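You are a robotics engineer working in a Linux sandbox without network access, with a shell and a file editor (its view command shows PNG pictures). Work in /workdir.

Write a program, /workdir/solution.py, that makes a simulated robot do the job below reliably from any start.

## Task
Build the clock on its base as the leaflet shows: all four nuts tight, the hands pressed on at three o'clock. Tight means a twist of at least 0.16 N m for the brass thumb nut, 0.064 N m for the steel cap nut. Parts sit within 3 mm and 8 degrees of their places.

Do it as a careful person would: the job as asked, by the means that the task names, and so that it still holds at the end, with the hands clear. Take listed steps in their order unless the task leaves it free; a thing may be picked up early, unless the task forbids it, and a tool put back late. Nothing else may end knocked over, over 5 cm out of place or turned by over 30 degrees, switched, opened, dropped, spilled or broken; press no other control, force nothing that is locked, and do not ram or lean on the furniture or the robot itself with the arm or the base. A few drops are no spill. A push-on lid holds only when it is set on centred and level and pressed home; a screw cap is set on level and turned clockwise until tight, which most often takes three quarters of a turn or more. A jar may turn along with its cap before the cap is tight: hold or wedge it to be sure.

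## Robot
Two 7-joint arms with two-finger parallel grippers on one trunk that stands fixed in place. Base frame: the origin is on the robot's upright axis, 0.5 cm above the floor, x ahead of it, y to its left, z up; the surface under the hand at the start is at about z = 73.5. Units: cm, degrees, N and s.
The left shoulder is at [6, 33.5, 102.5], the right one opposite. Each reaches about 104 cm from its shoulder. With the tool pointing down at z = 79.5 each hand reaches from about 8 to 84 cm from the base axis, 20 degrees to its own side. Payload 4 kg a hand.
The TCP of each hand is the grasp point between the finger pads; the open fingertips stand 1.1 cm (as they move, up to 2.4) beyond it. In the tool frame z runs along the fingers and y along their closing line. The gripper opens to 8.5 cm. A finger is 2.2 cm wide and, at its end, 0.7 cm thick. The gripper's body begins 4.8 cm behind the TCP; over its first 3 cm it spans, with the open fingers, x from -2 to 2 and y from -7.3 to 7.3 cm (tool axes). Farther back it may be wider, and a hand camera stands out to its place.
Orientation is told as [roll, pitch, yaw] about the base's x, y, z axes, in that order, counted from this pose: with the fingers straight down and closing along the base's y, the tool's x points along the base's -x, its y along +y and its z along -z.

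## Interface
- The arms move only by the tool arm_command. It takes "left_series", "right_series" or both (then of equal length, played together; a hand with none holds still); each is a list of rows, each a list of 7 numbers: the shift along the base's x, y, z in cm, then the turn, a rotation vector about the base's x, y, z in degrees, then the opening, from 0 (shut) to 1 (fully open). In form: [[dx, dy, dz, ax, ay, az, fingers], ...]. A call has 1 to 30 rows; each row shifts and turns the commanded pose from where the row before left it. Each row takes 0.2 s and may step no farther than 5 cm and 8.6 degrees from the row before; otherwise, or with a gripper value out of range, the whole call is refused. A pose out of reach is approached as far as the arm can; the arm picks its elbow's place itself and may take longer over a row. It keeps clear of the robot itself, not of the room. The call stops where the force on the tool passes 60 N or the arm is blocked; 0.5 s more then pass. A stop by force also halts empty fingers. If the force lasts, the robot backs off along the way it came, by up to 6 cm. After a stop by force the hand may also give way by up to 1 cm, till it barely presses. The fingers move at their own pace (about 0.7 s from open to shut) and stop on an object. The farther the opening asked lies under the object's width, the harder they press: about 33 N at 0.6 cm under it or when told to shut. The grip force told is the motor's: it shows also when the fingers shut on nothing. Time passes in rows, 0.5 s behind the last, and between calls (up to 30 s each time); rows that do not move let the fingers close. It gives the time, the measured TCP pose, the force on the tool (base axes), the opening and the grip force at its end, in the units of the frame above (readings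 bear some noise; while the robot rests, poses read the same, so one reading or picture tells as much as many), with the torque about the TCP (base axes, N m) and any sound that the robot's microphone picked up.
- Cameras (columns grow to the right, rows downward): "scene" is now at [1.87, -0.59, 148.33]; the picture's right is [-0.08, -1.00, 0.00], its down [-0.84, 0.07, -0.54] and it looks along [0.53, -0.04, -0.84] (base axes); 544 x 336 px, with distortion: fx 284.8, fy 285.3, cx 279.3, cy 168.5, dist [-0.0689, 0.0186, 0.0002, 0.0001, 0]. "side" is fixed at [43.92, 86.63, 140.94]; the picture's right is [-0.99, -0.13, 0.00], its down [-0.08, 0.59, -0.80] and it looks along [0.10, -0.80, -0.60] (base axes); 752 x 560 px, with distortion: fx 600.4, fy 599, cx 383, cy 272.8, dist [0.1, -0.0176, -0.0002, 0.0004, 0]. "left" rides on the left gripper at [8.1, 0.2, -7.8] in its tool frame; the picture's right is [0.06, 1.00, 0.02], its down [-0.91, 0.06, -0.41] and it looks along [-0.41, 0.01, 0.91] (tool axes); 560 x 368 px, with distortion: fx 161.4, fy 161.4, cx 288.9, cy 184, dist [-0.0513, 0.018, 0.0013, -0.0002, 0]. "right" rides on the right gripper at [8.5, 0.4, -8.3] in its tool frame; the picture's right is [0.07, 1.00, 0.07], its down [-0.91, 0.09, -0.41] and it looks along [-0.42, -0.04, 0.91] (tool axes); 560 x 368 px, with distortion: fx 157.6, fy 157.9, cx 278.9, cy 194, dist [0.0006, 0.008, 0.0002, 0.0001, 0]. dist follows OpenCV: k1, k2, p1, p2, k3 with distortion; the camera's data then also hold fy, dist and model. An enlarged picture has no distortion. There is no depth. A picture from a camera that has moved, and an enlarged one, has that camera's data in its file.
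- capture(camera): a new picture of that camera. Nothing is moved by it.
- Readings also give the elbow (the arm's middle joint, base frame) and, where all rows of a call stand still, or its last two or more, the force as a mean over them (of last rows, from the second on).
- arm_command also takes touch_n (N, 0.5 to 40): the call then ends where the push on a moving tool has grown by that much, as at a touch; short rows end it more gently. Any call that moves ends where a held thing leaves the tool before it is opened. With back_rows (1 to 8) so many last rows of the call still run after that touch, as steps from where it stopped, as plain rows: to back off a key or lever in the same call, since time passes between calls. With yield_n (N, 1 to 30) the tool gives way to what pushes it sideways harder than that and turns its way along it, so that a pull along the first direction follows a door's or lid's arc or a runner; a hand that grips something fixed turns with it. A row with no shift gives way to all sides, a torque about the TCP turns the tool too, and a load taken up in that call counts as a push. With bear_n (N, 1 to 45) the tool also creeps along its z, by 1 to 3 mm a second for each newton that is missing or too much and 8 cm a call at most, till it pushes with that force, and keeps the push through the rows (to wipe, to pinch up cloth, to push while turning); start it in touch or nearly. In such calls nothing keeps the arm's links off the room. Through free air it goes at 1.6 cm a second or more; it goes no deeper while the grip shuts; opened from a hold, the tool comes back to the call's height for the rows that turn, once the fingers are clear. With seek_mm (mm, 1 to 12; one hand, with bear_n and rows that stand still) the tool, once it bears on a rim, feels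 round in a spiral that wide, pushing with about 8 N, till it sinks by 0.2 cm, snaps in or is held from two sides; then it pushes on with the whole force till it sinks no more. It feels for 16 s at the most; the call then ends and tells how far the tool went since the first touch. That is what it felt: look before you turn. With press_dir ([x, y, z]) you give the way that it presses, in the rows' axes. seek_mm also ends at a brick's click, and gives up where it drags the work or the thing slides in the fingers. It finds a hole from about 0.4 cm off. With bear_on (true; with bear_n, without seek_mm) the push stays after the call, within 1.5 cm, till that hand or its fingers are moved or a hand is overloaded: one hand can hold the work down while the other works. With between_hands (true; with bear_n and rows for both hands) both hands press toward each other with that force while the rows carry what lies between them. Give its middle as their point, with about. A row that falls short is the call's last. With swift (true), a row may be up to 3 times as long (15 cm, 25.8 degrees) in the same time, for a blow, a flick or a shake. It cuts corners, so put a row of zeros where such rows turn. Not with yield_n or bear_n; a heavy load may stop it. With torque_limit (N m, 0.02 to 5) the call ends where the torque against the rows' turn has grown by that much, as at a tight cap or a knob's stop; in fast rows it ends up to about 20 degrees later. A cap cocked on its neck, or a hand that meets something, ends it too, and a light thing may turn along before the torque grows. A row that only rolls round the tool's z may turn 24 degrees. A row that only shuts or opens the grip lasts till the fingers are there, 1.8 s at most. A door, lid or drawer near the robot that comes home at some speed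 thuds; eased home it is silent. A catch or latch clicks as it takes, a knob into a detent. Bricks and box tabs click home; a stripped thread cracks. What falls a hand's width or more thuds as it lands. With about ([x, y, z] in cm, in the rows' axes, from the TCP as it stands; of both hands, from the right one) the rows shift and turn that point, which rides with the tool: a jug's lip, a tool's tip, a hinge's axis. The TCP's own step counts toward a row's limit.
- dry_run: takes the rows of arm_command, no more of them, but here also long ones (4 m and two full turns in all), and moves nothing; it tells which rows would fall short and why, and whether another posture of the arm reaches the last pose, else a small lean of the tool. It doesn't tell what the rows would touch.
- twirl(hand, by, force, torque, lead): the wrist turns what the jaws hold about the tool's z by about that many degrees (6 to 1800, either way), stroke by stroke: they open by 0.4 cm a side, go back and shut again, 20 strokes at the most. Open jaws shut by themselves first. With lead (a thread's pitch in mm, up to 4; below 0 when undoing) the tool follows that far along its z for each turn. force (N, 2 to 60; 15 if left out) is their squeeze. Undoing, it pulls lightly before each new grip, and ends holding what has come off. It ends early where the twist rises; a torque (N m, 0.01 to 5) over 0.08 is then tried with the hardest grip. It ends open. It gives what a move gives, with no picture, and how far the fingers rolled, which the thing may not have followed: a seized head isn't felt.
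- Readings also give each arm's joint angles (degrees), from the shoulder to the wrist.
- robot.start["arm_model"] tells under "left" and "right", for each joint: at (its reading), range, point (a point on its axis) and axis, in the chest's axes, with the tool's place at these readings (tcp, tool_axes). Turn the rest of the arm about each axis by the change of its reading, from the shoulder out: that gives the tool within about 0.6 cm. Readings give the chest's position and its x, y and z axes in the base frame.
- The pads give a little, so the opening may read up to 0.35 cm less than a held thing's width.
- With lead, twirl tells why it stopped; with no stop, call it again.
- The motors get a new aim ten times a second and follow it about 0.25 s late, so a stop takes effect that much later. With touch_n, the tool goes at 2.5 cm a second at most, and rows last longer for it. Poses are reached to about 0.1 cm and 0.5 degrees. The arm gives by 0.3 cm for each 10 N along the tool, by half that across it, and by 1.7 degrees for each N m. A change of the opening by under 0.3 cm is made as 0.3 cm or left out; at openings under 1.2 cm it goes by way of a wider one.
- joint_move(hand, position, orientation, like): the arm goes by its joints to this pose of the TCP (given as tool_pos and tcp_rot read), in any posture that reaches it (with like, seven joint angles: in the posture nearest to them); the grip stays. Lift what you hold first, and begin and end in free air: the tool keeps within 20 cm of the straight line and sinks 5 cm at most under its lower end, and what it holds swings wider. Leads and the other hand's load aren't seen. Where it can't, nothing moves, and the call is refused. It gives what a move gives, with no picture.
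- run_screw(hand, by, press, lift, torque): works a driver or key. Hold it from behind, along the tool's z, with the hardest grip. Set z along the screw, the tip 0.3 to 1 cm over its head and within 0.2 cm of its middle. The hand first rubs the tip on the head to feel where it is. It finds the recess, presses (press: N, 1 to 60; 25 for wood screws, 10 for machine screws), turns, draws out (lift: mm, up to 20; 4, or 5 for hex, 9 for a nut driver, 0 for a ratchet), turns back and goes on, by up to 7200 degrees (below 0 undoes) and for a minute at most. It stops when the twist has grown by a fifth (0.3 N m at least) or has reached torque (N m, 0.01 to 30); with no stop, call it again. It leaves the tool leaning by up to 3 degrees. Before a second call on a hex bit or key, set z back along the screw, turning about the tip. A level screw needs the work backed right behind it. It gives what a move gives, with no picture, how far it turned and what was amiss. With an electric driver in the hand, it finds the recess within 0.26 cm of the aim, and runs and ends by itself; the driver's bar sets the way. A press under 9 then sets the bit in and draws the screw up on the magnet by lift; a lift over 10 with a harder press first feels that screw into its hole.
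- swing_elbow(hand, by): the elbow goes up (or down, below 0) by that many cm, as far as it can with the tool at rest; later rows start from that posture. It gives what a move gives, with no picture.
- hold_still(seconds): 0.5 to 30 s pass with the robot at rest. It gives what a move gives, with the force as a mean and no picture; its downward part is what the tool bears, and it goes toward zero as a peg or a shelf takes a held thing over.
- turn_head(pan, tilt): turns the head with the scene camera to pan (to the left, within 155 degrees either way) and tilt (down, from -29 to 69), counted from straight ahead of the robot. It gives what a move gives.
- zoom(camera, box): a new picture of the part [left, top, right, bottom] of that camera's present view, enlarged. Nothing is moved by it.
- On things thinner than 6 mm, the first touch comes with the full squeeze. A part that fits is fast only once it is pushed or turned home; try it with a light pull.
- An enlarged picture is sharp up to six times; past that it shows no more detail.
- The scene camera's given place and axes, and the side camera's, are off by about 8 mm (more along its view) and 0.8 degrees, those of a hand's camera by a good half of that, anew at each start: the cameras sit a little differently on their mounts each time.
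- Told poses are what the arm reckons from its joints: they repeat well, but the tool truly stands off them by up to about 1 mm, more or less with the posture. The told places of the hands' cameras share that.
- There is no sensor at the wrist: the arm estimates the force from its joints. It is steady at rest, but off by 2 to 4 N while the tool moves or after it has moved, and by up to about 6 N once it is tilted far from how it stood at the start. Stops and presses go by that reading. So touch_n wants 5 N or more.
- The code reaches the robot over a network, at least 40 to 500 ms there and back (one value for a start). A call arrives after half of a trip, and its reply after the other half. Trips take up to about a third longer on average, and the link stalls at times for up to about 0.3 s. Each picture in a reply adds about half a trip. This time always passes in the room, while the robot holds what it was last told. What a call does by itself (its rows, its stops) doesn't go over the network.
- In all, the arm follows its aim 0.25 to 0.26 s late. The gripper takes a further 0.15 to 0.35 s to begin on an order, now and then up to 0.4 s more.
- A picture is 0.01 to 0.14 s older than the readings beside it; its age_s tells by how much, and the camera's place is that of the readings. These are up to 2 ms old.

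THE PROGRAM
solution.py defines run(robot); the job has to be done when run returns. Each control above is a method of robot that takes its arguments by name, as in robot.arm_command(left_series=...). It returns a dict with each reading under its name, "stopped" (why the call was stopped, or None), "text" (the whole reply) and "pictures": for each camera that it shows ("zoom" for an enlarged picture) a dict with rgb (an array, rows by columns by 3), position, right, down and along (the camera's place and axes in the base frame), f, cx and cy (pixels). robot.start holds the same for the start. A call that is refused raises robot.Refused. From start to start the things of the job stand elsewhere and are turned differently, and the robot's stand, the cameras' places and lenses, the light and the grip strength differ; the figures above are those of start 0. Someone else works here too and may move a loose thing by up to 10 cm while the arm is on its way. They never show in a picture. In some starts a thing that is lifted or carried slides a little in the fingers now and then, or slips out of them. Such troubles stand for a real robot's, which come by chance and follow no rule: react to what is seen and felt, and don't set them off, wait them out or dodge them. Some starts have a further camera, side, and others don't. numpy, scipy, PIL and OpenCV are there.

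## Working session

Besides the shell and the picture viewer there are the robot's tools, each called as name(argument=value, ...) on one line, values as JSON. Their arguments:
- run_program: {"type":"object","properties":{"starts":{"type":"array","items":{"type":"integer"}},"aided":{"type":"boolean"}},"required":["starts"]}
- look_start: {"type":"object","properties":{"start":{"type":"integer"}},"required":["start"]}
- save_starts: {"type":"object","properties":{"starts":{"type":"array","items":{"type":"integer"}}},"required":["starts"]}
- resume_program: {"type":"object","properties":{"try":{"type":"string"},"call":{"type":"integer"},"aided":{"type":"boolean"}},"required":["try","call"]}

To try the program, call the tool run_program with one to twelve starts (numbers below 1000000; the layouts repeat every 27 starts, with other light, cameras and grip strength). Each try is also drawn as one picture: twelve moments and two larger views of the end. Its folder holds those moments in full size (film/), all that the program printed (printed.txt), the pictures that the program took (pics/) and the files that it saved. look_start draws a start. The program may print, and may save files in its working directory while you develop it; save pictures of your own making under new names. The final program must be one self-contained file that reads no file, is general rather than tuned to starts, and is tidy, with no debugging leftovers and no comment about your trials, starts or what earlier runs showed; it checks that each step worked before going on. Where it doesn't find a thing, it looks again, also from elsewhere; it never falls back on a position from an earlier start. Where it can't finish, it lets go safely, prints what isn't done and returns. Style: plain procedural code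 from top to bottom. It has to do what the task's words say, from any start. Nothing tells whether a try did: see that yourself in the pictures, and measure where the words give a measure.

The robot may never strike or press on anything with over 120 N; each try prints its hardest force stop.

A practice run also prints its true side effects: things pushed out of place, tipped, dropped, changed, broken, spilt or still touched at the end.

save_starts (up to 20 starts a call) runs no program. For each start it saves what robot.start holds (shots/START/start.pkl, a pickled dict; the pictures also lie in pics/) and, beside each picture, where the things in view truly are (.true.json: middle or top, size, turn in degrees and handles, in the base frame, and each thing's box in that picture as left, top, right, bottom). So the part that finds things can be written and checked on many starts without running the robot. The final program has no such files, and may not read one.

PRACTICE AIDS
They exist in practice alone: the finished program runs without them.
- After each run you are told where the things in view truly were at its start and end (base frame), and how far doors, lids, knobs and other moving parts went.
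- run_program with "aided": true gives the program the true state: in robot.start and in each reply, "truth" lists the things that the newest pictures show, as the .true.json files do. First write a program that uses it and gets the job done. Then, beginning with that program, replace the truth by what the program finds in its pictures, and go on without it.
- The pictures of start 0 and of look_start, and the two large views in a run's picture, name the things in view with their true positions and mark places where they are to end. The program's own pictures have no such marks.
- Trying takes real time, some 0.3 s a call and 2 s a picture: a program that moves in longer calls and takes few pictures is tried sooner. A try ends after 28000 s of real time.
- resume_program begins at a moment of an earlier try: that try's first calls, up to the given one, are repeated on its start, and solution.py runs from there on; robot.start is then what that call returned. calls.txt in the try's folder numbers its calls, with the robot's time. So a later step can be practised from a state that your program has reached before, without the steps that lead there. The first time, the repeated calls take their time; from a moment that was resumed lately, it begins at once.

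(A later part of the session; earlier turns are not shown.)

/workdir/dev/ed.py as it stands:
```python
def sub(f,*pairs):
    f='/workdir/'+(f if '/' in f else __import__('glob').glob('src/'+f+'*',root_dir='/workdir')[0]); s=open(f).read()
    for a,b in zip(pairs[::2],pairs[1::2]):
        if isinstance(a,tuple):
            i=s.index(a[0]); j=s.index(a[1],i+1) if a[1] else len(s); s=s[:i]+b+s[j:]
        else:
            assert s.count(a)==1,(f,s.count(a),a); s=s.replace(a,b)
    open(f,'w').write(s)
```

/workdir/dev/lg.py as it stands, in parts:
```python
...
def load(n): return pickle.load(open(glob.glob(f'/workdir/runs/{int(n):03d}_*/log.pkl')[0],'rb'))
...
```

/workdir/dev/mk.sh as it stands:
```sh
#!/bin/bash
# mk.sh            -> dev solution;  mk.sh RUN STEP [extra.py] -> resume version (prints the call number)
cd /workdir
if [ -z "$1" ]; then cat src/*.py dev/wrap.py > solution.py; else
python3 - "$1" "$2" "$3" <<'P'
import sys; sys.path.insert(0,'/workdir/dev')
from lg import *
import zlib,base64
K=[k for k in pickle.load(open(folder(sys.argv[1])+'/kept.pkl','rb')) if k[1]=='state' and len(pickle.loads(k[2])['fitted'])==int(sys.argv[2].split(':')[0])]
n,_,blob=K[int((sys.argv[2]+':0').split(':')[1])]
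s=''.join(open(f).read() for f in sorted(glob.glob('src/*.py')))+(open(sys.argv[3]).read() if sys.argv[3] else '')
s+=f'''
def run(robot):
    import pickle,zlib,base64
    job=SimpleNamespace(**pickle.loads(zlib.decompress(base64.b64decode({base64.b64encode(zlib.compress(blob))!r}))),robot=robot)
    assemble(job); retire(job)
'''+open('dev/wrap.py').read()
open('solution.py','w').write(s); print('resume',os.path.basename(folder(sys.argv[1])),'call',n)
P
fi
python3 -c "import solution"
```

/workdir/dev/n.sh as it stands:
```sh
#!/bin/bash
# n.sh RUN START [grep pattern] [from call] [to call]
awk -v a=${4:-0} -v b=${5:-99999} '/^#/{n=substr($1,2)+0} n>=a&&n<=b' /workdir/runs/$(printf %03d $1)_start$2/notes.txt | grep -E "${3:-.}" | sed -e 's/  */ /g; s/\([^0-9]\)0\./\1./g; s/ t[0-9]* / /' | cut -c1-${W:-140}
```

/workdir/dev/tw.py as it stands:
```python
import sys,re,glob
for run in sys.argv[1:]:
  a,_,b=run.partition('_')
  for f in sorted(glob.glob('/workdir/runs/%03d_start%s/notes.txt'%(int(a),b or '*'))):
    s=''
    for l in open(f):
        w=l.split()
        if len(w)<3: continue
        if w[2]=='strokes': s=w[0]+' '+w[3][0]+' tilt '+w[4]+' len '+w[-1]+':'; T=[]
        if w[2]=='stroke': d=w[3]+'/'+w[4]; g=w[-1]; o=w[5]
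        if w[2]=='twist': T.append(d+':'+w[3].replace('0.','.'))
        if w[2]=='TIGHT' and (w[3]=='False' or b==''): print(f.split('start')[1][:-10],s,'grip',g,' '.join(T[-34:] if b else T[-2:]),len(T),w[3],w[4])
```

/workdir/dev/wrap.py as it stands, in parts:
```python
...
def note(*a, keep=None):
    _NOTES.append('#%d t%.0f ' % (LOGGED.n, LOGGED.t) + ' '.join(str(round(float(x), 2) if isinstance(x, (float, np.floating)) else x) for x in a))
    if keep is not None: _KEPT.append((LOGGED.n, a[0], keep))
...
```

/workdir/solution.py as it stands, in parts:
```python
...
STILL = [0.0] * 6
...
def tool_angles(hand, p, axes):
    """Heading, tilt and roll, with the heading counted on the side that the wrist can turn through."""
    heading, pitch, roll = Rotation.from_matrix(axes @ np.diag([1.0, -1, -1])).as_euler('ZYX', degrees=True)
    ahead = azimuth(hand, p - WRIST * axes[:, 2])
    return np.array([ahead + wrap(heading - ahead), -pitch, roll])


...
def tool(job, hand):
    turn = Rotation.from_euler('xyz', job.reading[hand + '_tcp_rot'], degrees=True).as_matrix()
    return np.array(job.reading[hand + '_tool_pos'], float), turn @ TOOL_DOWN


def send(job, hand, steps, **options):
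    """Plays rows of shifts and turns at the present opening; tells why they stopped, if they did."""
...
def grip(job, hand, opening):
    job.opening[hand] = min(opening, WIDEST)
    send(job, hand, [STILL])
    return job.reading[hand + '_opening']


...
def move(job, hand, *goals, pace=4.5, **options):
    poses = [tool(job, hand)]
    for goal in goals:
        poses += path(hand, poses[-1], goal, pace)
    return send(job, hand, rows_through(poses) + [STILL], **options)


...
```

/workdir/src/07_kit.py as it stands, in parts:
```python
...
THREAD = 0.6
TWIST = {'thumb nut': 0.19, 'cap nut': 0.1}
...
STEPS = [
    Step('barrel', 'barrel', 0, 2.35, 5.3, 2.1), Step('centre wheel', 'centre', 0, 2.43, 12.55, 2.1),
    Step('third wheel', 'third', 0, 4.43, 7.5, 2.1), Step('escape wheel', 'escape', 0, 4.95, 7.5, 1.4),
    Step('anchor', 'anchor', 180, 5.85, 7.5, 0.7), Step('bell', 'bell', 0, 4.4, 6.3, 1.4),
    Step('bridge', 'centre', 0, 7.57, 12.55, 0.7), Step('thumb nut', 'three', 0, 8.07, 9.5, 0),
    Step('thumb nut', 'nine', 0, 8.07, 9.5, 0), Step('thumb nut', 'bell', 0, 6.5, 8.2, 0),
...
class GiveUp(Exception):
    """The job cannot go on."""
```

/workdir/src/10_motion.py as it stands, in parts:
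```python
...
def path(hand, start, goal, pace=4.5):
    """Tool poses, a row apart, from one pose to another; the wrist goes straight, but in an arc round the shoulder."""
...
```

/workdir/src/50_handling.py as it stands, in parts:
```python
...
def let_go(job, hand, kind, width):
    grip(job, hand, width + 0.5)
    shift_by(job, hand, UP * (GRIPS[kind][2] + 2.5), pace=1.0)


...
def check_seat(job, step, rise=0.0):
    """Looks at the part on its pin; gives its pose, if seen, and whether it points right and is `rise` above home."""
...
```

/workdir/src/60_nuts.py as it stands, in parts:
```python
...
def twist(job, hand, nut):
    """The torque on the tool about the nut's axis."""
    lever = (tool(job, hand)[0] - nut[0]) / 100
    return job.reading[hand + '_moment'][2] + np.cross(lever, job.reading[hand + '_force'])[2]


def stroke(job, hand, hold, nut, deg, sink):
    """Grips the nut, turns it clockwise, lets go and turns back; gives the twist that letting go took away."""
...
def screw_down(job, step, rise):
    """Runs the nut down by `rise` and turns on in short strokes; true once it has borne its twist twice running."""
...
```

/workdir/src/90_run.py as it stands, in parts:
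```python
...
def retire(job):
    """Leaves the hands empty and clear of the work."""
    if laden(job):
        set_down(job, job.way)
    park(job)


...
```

```bash
cd /workdir && dev/n.sh 20 166 'stroke|twist' 640 660 | head -6; cat > dev/x4.py <<'E'
def run(robot):
    job = SimpleNamespace(robot=robot, reading=robot.start, opening={'left':3.0,'right':8.5}, heard=''); h='left'
    start=tool(job,h); M=lambda: job.reading[h+'_moment'][2]
    def still(n):
        send(job,h,[STILL]*n); return M()
    print('open', [still(1) for _ in range(5)], [still(5) for _ in range(3)])
    for gripped in (0,1):
        grip(job,h,0 if gripped else 3.0); row=[still(3)]
        for k in range(12):
            send(job,h,[[0,0,0,0,0,-7.5]]); a=M(); row.append((a,still(3),job.reading[h+'_opening']) if gripped else (a,still(3)))
        grip(job,h,3.0); print('steps',row,'released',still(3)); move(job,h,start)
    for T in (.2,.3,.4,.5):
        grip(job,h,0); s=send(job,h,[[0,0,0,0,0,-4]]*20,torque_limit=T); print(T,bool(s),round(tool_angles(h,*start)[0]-tool_angles(h,*tool(job,h))[0]),M())
        grip(job,h,3.0); move(job,h,start)
    for T in (.16,.25,.35,.5):
        job.reading=robot.twirl(hand=h,by=120,force=30,torque=T,lead=1)
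        print(T,[l for l in job.reading['text'].split('\n') if not l.startswith(('left_','right_','time','chest','head')) and 'allow' not in l],M())
        grip(job,h,3.0); move(job,h,start)
E
cat src/*.py dev/x4.py > solution.py
```

```text
#640 stroke 27 27 2.27 [-3.1, 1.7, .4] 19.9
#641 twist .15
#643 stroke 36 36 2.16 [-.2, .7, .8] 19.7
#644 twist -.13
#646 stroke 18 18 2.27 [.3, 2.0, .1] 19.6
#647 twist .13
```

resume_program(try="020_start166", call=645, aided=true)

```text
start 166: the program ran to its end; ended at 1164 s after 94 calls; force stops 0; side effects: none; picture: runs/022_start166/film.png
truly, at the start (base frame, cm): clock base middle [65.3, 19.1, 79.9], turned -78.0 degrees; spring barrel middle [54.4, 41.9, 74.6], turned -163.0 degrees; centre wheel middle [75.1, 54.2, 75.6], turned 98.0 degrees; copper third wheel middle [45.4, 45.3, 74.9], turned -114.0 degrees; steel escape wheel middle [76.8, 38.9, 74.8], turned 171.0 degrees; black anchor middle [57.6, -0.2, 74.4], turned 77.0 degrees; brass bridge middle [52.0, 19.7, 75.1], turned -83.0 degrees; clock bell middle [51.1, -7.6, 74.7], turned -153.0 degrees; small hour wheel middle [44.1, 22.4, 74.4], turned 128.0 degrees; dial ring middle [77.2, -6.0, 74.4], turned 17.0 degrees; brass thumb nut middle [47.6, 8.1, 74.2], turned -19.0 degrees; brass thumb nut middle [39.8, 53.4, 74.2], turned -71.0 degrees; brass thumb nut middle [56.9, -6.6, 74.2], turned 138.0 degrees; short hour hand middle [57.1, -13.8, 74.1], turned -4.0 degrees; long minute hand middle [62.9, -22.6, 74.1], turned -25.0 degrees; steel cap nut middle [55.1, 58.9, 74.3], turned -47.0 degrees
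truly, at the end (base frame, cm): clock base middle [65.3, 19.1, 79.9], turned -78.0 degrees; spring barrel middle [64.4, 23.5, 77.0], turned 159.0 degrees; centre wheel middle [65.3, 19.1, 78.0], turned 59.0 degrees; copper third wheel middle [66.0, 15.6, 79.3], turned 167.0 degrees; steel escape wheel middle [66.7, 12.4, 79.8], turned 113.0 degrees; black anchor middle [67.2, 9.9, 80.2], turned -74.0 degrees; brass bridge middle [65.2, 19.2, 81.5], turned 102.0 degrees; clock bell middle [67.9, 30.5, 79.2], turned -101.0 degrees; small hour wheel middle [44.1, 22.4, 74.4], turned 128.0 degrees; dial ring middle [77.2, -6.0, 74.4], turned 17.0 degrees; brass thumb nut middle [62.8, 30.7, 82.3], turned -31.0 degrees; brass thumb nut middle [39.8, 53.4, 74.2], turned -71.0 degrees; brass thumb nut middle [67.7, 7.6, 82.3], turned 151.0 degrees; short hour hand middle [57.1, -13.8, 74.1], turned -4.0 degrees; long minute hand middle [62.9, -22.6, 74.1], turned -25.0 degrees; steel cap nut middle [55.1, 58.9, 74.3], turned -47.0 degrees
open [0.11, 0.11, 0.1, 0.1, 0.11] [0.1, 0.11, 0.09]
steps [0.11, (0.17, 0.15), (0.09, 0.08), (0.12, 0.27), (0.12, 0.11), (0.2, 0.13), (0.12, 0.12), (0.1, 0.11), (0.04, 0.03), (0.21, 0.22), (0.17, 0.23), (-0.03, -0.04), (0.12, 0.11)] released 0.11
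steps [0.21, (0.31, 0.31, 2.24), (0.09, 0.08, 2.27), (0.14, 0.08, 2.27), (0.11, 0.06, 2.24), (0.1, 0.1, 2.16), (0.38, 0.35, 2.21), (0.27, 0.19, 2.24), (0.31, 0.38, 2.27), (0.12, 0.09, 2.27), (0.21, 0.21, 2.24), (0.0, 0.06, 2.16), (0.46, 0.34, 2.21)] released 0.19
0.2 True 1 0.05
0.3 True 3 0.1
0.4 False 80 0.05
0.5 False 80 0.22
0.16 ['fingers rolled: 42.0', 'strokes: 2', 'stopped: the twist at the wrist rose to the torque asked for'] 0.01
0.25 ['fingers rolled: 120.0', 'strokes: 3'] 0.08
0.35 ['fingers rolled: 120.0', 'strokes: 2'] 0.2
0.5 ['fingers rolled: 120.0', 'strokes: 2'] 0.14
```

```bash
cd /workdir && cat > dev/turns.py <<'E'
exec(open('/workdir/dev/env.py').read())
import re
R={'thumb':[],'cap':[]}
for f in sorted(sum([glob.glob('runs/%03d_*'%int(a)) for a in sys.argv[1:]],[])):
    L=pickle.load(open(f+'/log.pkl','rb')); first=None
    for l in open(f+'/notes.txt'):
        w=l.split()
        if len(w)<4 or w[0][0]!='#': continue
        n=int(w[0][1:])
        if w[2]=='==': first=None; tot=0
        if w[2]=='seated' and w[4]=='nut': last=n; kind=w[3]
        if w[2]=='strokes' and first is None: first=last; tilt=float(w[4])
        if w[2]=='stroke': tot+=int(w[4]); g=float(w[-1]); r=L[n][2]; h=next(iter(L[n][1]))[:-7]; p=np.array(r[h+'_tool_pos'])
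        if w[2]=='TIGHT':
            y=[min([t for t in L[i][2].get('truth',[]) if kind in t['name']],key=lambda t:norm(t['centre']-p),default=None) for i in (first,last)]
            if None not in y: R[kind].append((round(g),round((y[0]['yaw']-y[1]['yaw'])%360),tot-2160,round(tilt)))
for k,v in R.items(): print(k,'grip/turn/extra/tilt',' '.join('%d/%d/%d/%d'%x for x in sorted(v)))
E
python3 dev/turns.py 19 20 21
```

```text
thumb grip/turn/extra/tilt 19/14/2254/0 20/6/303/0 20/8/421/0 20/9/572/0 20/12/1549/0 22/6/169/0 23/8/112/0 23/8/167/0 23/8/600/0 23/8/1058/0 23/9/611/12 23/9/994/12 23/11/170/0 23/359/116/0 24/5/655/12 24/10/168/0 26/8/156/12 27/9/112/0 27/10/122/0 27/356/168/0 28/6/113/0 28/8/171/0 28/8/249/0 28/8/370/22 28/10/144/0 28/10/186/0 28/10/394/0 28/11/88/32 28/12/169/0 28/12/169/0 28/12/303/0 30/10/103/22 31/8/319/22 31/11/114/0 31/13/166/0 31/14/194/0 31/15/194/0 34/10/155/22 34/11/96/0 34/14/89/0 34/15/142/0 35/13/122/0 35/15/169/0 36/12/97/32 36/13/206/32 36/15/89/22 36/16/115/0 36/16/123/0 36/16/157/22 38/13/113/0 38/15/104/12 38/16/115/0 40/12/413/37 40/16/89/0 40/16/91/37 40/16/167/0 40/20/88/42 42/15/89/0 42/19/98/32 43/18/97/0 44/15/169/0 44/18/122/0 44/19/91/32
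cap grip/turn/extra/tilt 20/13/635/0 22/0/304/0 23/1/169/0 24/0/113/0 26/1/1039/0 27/1/735/0 28/0/99/0 28/0/115/0 28/18/196/0 29/359/270/12 31/0/214/0 34/0/144/0 35/0/114/0 36/0/102/22 36/0/103/22 38/0/116/0 40/2/170/22 42/0/90/12 44/1/214/0
```

```bash
cd /workdir && sed -i "s/            if None not in y: R\[kind\].append(\(.*\))$/            if None not in y:\n                R[kind].append(\1)\n                if kind=='thumb' and not 6<R[kind][-1][1]<30 or kind=='cap' and 3<R[kind][-1][1]<358: print(f,first,last,R[kind][-1],[(t['yaw'],t['tilt'],t['foot_top_z'][0]) for t in y],TW[-5:])/; s/        if w\[2\]=='==': first=None; tot=0/        if w[2]=='==': first=None; tot=0; TW=[]\n        if w[2]=='twist': TW.append(w[3])/; s/^for k,v in R.items(): print/if len(sys.argv)<3:\n  for k,v in R.items(): print/" dev/turns.py && python3 dev/turns.py 19 20 21 | tr -d "'"
```

```text
runs/020_start166 959 1047 (20, 6, 303, 0) [(-79.0, 0, 80.8), (-85.0, 0, 80.2)] [0.01, 0.01, 0.14, 0.33, 0.21]
runs/020_start166 1272 1406 (20, 13, 635, 0) [(-38.0, 0, 85.8), (-51.0, 0, 85.2)] [0.03, 0.05, 0.04, 0.11, 0.24]
runs/020_start171 588 649 (23, 359, 116, 0) [(-132.0, 0, 82.9), (-131.0, 0, 82.3)] [-0.02, -0.04, 0.28, 0.21, 0.21]
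runs/020_start175 480 549 (27, 356, 168, 0) [(134.0, 0, 82.4), (138.0, 0, 81.8)] [0.08, 0.09, -0.04, 0.25, 0.24]
runs/021_start168 807 885 (22, 6, 169, 0) [(-40.0, 0, 80.5), (-46.0, 0, 79.9)] [0.15, 0.01, 0.16, 0.31, 0.26]
runs/021_start189 859 928 (28, 6, 113, 0) [(-45.0, 0, 81.8), (-51.0, 0, 81.2)] [0.07, -0.0, 0.03, 0.27, 0.27]
runs/021_start189 1139 1215 (28, 18, 196, 0) [(16.0, 0, 86.8), (-2.0, 0, 86.2)] [0.05, 0.12, 0.06, 0.11, 0.22]
runs/021_start190 508 676 (24, 5, 655, 12) [(-89.0, 0, 83.3), (-94.0, 0, 82.7)] [0.05, 0.04, -0.04, 0.24, 0.19]
```

```bash
cd /workdir
cat > dev/x5.py <<'E'
def assemble(job):
    job.fitted.pop()
    check_seat(job, STEPS[7]); screw_down(job, STEPS[7], 0.06); check_seat(job, STEPS[7])
E
dev/mk.sh 020_175 8 dev/x5.py
```

```text
resume 020_start175 call 551
```

resume_program(try="020_start175", call=551, aided=true)

```text
start 175: the program ran to its end; ended at 787 s after 1 calls; force stops 0; side effects: none; picture: runs/023_start175/film.png
truly, at the start (base frame, cm): clock base middle [68.9, 3.5, 80.0], turned -98.0 degrees; spring barrel middle [63.1, 24.9, 74.7], turned 15.0 degrees; centre wheel middle [54.6, 36.9, 75.7], turned -12.0 degrees; copper third wheel middle [73.9, 37.9, 76.0], turned -121.0 degrees; steel escape wheel middle [54.2, 27.4, 74.9], turned 64.0 degrees; black anchor middle [50.6, -10.7, 74.5], turned 164.0 degrees; brass bridge middle [50.3, 8.6, 75.2], turned 82.0 degrees; clock bell middle [53.8, -20.6, 74.8], turned 140.0 degrees; small hour wheel middle [62.5, 45.2, 74.5], turned 22.0 degrees; dial ring middle [73.1, -25.7, 74.5], turned -172.0 degrees; brass thumb nut middle [71.2, 47.5, 74.3], turned -105.0 degrees; brass thumb nut middle [47.1, -17.7, 74.3], turned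 145.0 degrees; brass thumb nut middle [59.9, -30.4, 74.3], turned 49.0 degrees; short hour hand middle [72.8, -40.1, 74.2], turned -10.0 degrees; long minute hand middle [43.9, -35.9, 74.2], turned -33.0 degrees; steel cap nut middle [86.2, 35.6, 74.4], turned -169.0 degrees
truly, at the end (base frame, cm): clock base middle [68.9, 3.5, 80.0], turned -98.0 degrees; spring barrel middle [69.5, 7.9, 77.1], turned -23.0 degrees; centre wheel middle [69.0, 3.5, 78.1], turned -3.0 degrees; copper third wheel middle [68.4, -0.1, 79.4], turned -71.0 degrees; steel escape wheel middle [68.0, -3.4, 79.9], turned -34.0 degrees; black anchor middle [67.6, -5.8, 80.4], turned -97.0 degrees; brass bridge middle [68.9, 3.5, 81.6], turned 83.0 degrees; clock bell middle [75.3, 13.2, 79.3], turned 173.0 degrees; small hour wheel middle [62.5, 45.2, 74.5], turned 22.0 degrees; dial ring middle [73.1, -25.7, 74.5], turned -172.0 degrees; brass thumb nut middle [71.2, 47.5, 74.3], turned -105.0 degrees; brass thumb nut middle [67.3, -8.2, 82.4], turned 138.0 degrees; brass thumb nut middle [59.9, -30.4, 74.3], turned 49.0 degrees; short hour hand middle [72.8, -40.1, 74.2], turned -10.0 degrees; long minute hand middle [43.9, -35.9, 74.2], turned -33.0 degrees; steel cap nut middle [86.2, 35.6, 74.4], turned -169.0 degrees
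```

```bash
cd /workdir && tail -3 runs/023_start175/notes.txt | cut -c1-150; sed -i 's/    job.fitted.pop()/    job.fitted.pop(); job.reds = dict.fromkeys(job.mounts, 1.0)/' dev/x5.py && dev/mk.sh 020_175 8 dev/x5.py
```

```text
AttributeError: 'types.SimpleNamespace' object has no attribute 'reds'

#1 t787 calls 1 real 1 cpu 0
resume 020_start175 call 551
```

resume_program(try="020_start175", call=551, aided=true)

```text
start 175: the program ran to its end; ended at 863 s after 49 calls; force stops 0; side effects: none; picture: runs/024_start175/film.png
truly, at the start (base frame, cm): clock base middle [68.9, 3.5, 80.0], turned -98.0 degrees; spring barrel middle [63.1, 24.9, 74.7], turned 15.0 degrees; centre wheel middle [54.6, 36.9, 75.7], turned -12.0 degrees; copper third wheel middle [73.9, 37.9, 76.0], turned -121.0 degrees; steel escape wheel middle [54.2, 27.4, 74.9], turned 64.0 degrees; black anchor middle [50.6, -10.7, 74.5], turned 164.0 degrees; brass bridge middle [50.3, 8.6, 75.2], turned 82.0 degrees; clock bell middle [53.8, -20.6, 74.8], turned 140.0 degrees; small hour wheel middle [62.5, 45.2, 74.5], turned 22.0 degrees; dial ring middle [73.1, -25.7, 74.5], turned -172.0 degrees; brass thumb nut middle [71.2, 47.5, 74.3], turned -105.0 degrees; brass thumb nut middle [47.1, -17.7, 74.3], turned 145.0 degrees; brass thumb nut middle [59.9, -30.4, 74.3], turned 49.0 degrees; short hour hand middle [72.8, -40.1, 74.2], turned -10.0 degrees; long minute hand middle [43.9, -35.9, 74.2], turned -33.0 degrees; steel cap nut middle [86.2, 35.6, 74.4], turned -169.0 degrees
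truly, at the end (base frame, cm): clock base middle [68.9, 3.5, 80.0], turned -98.0 degrees; spring barrel middle [69.5, 7.9, 77.1], turned -23.0 degrees; centre wheel middle [68.9, 3.5, 78.1], turned -3.0 degrees; copper third wheel middle [68.4, -0.1, 79.4], turned -71.0 degrees; steel escape wheel middle [68.0, -3.4, 79.9], turned -34.0 degrees; black anchor middle [67.6, -5.8, 80.4], turned -97.0 degrees; brass bridge middle [68.9, 3.5, 81.6], turned 83.0 degrees; clock bell middle [75.3, 13.2, 79.3], turned 173.0 degrees; small hour wheel middle [62.5, 45.2, 74.5], turned 22.0 degrees; dial ring middle [73.1, -25.7, 74.5], turned -172.0 degrees; brass thumb nut middle [71.2, 47.5, 74.3], turned -105.0 degrees; brass thumb nut middle [67.3, -8.2, 82.4], turned 137.0 degrees; brass thumb nut middle [59.9, -30.4, 74.3], turned 49.0 degrees; short hour hand middle [72.8, -40.1, 74.2], turned -10.0 degrees; long minute hand middle [43.9, -35.9, 74.2], turned -33.0 degrees; steel cap nut middle [86.2, 35.6, 74.4], turned -169.0 degrees
```

```bash
cd /workdir && cat > /tmp/e.py <<'E'
import sys; sys.path.insert(0,'/workdir/dev')
from ed import sub
sub('07', "TWIST = {'thumb nut': 0.19, 'cap nut': 0.1}", "TWIST = {'thumb nut': 0.16, 'cap nut': 0.064}")
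sub('60', 'def screw_down(job, step, rise):\n    """Runs the nut down by `rise` and turns on in short strokes; true once it has borne its twist twice running."""',
'''def bears_twist(job, hand, hold, nut, length, needed):
    """Turns the nut on in short strokes until it has borne its twist, which peaks where the fingers climb a corner.

    Single readings scatter, so the most promising stroke is repeated and judged by its mean."""
    twists = {deg: [stroke(job, hand, hold, nut, deg, 0)] for deg in np.linspace(min(45, length), 7.5, 6)}
    for _ in range(18):
        deg = max(twists, key=lambda by: np.mean(twists[by][-3:]) + 0.1 / np.sqrt(len(twists[by])))
        twists[deg].append(stroke(job, hand, hold, nut, deg, 0))
        if np.mean(twists[deg][-3:]) > needed + 0.035:
            return True
    return False


def screw_down(job, step, rise):
    """Runs the nut down by `rise` and tightens it; tells whether it bore its twist."""''',
('    tight = any(all(', '    let_go('), "    tight = bears_twist(job, hand, hold, home, length, TWIST[step.kind])\n",
('def tighten(', None), '''def tighten(job, step):
    rise, home = THREAD, False
    for _ in range(3):
        tight = screw_down(job, step, rise)
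        pose, home = check_seat(job, step)
        note('TIGHT', tight, home)
        if tight and home:
            return
        rise = np.clip(pose[0][2] - job.base[0][2] - step.home, 0, THREAD) if pose else 0
    if not home:
        raise GiveUp(f'the {step.kind} does not run down its thread')
    job.faults.append(f'a {step.kind} is as tight as the fingers can make it, but its twist reads too low')


''')
sub('90', "way=None, heard='')", "faults=[], way=None, heard='')",
"            raise GiveUp('the anchor is askew')", "            job.faults.append('the anchor is askew')",
("        print('The clock is built.')", "    with suppress"), '''    except (GiveUp, robot.Refused) as reason:
        job.faults += [str(reason), 'still to be fitted: ' + ', '.join(step.kind for step in STEPS[len(job.fitted):])]
''',
"        retire(job)\n", "        retire(job)\n    print('The clock is not finished: ' + '; '.join(job.faults) + '.' if job.faults else 'The clock is built.')\n")
E
python3 /tmp/e.py; tail -c 700 src/90_run.py; dev/mk.sh;  W=200 dev/n.sh 21 197 '.' 383 396
```

```text
in (*TWIST, *HANDS) and not keep_anchor_straight(job) and step is STEPS[-1]:
            job.faults.append('the anchor is askew')


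def retire(job):
    """Leaves the hands empty and clear of the work."""
    if laden(job):
        set_down(job, job.way)
    park(job)


def run(robot):
    job = prepare(robot)
    try:
        get_bearings(job)
        assemble(job)
    except (GiveUp, robot.Refused) as reason:
        job.faults += [str(reason), 'still to be fitted: ' + ', '.join(step.kind for step in STEPS[len(job.fitted):])]
    with suppress(robot.Refused):
        retire(job)
    print('The clock is not finished: ' + '; '.join(job.faults) + '.' if job.faults else 'The clock is built.')
#384 take bell [ .05 -.03 -.04] 4.8 False
#385 >> ['stopped in row 6 (left hand): the held thing left the tool; the commanded pose is now the measured o']
#388 set down [-4.36 -. . ] [-.02 .01 .04] lean .2 .0
#396 examine bell .05 lean 19.35 gap .0 [53.84 26.75 74.36] off [-1.26 6.65 .76] tilt 0
#396 LOST bell
```

```bash
cd /workdir && python3 - <<'E'
import sys; sys.path.insert(0,'/workdir/dev')
from ed import sub
sub('90', "job.reading[job.at_work + '_opening'] > 0.1", "grip(job, job.at_work, 0) > 0.1")
E
dev/mk.sh
```

```text
(no output)
```

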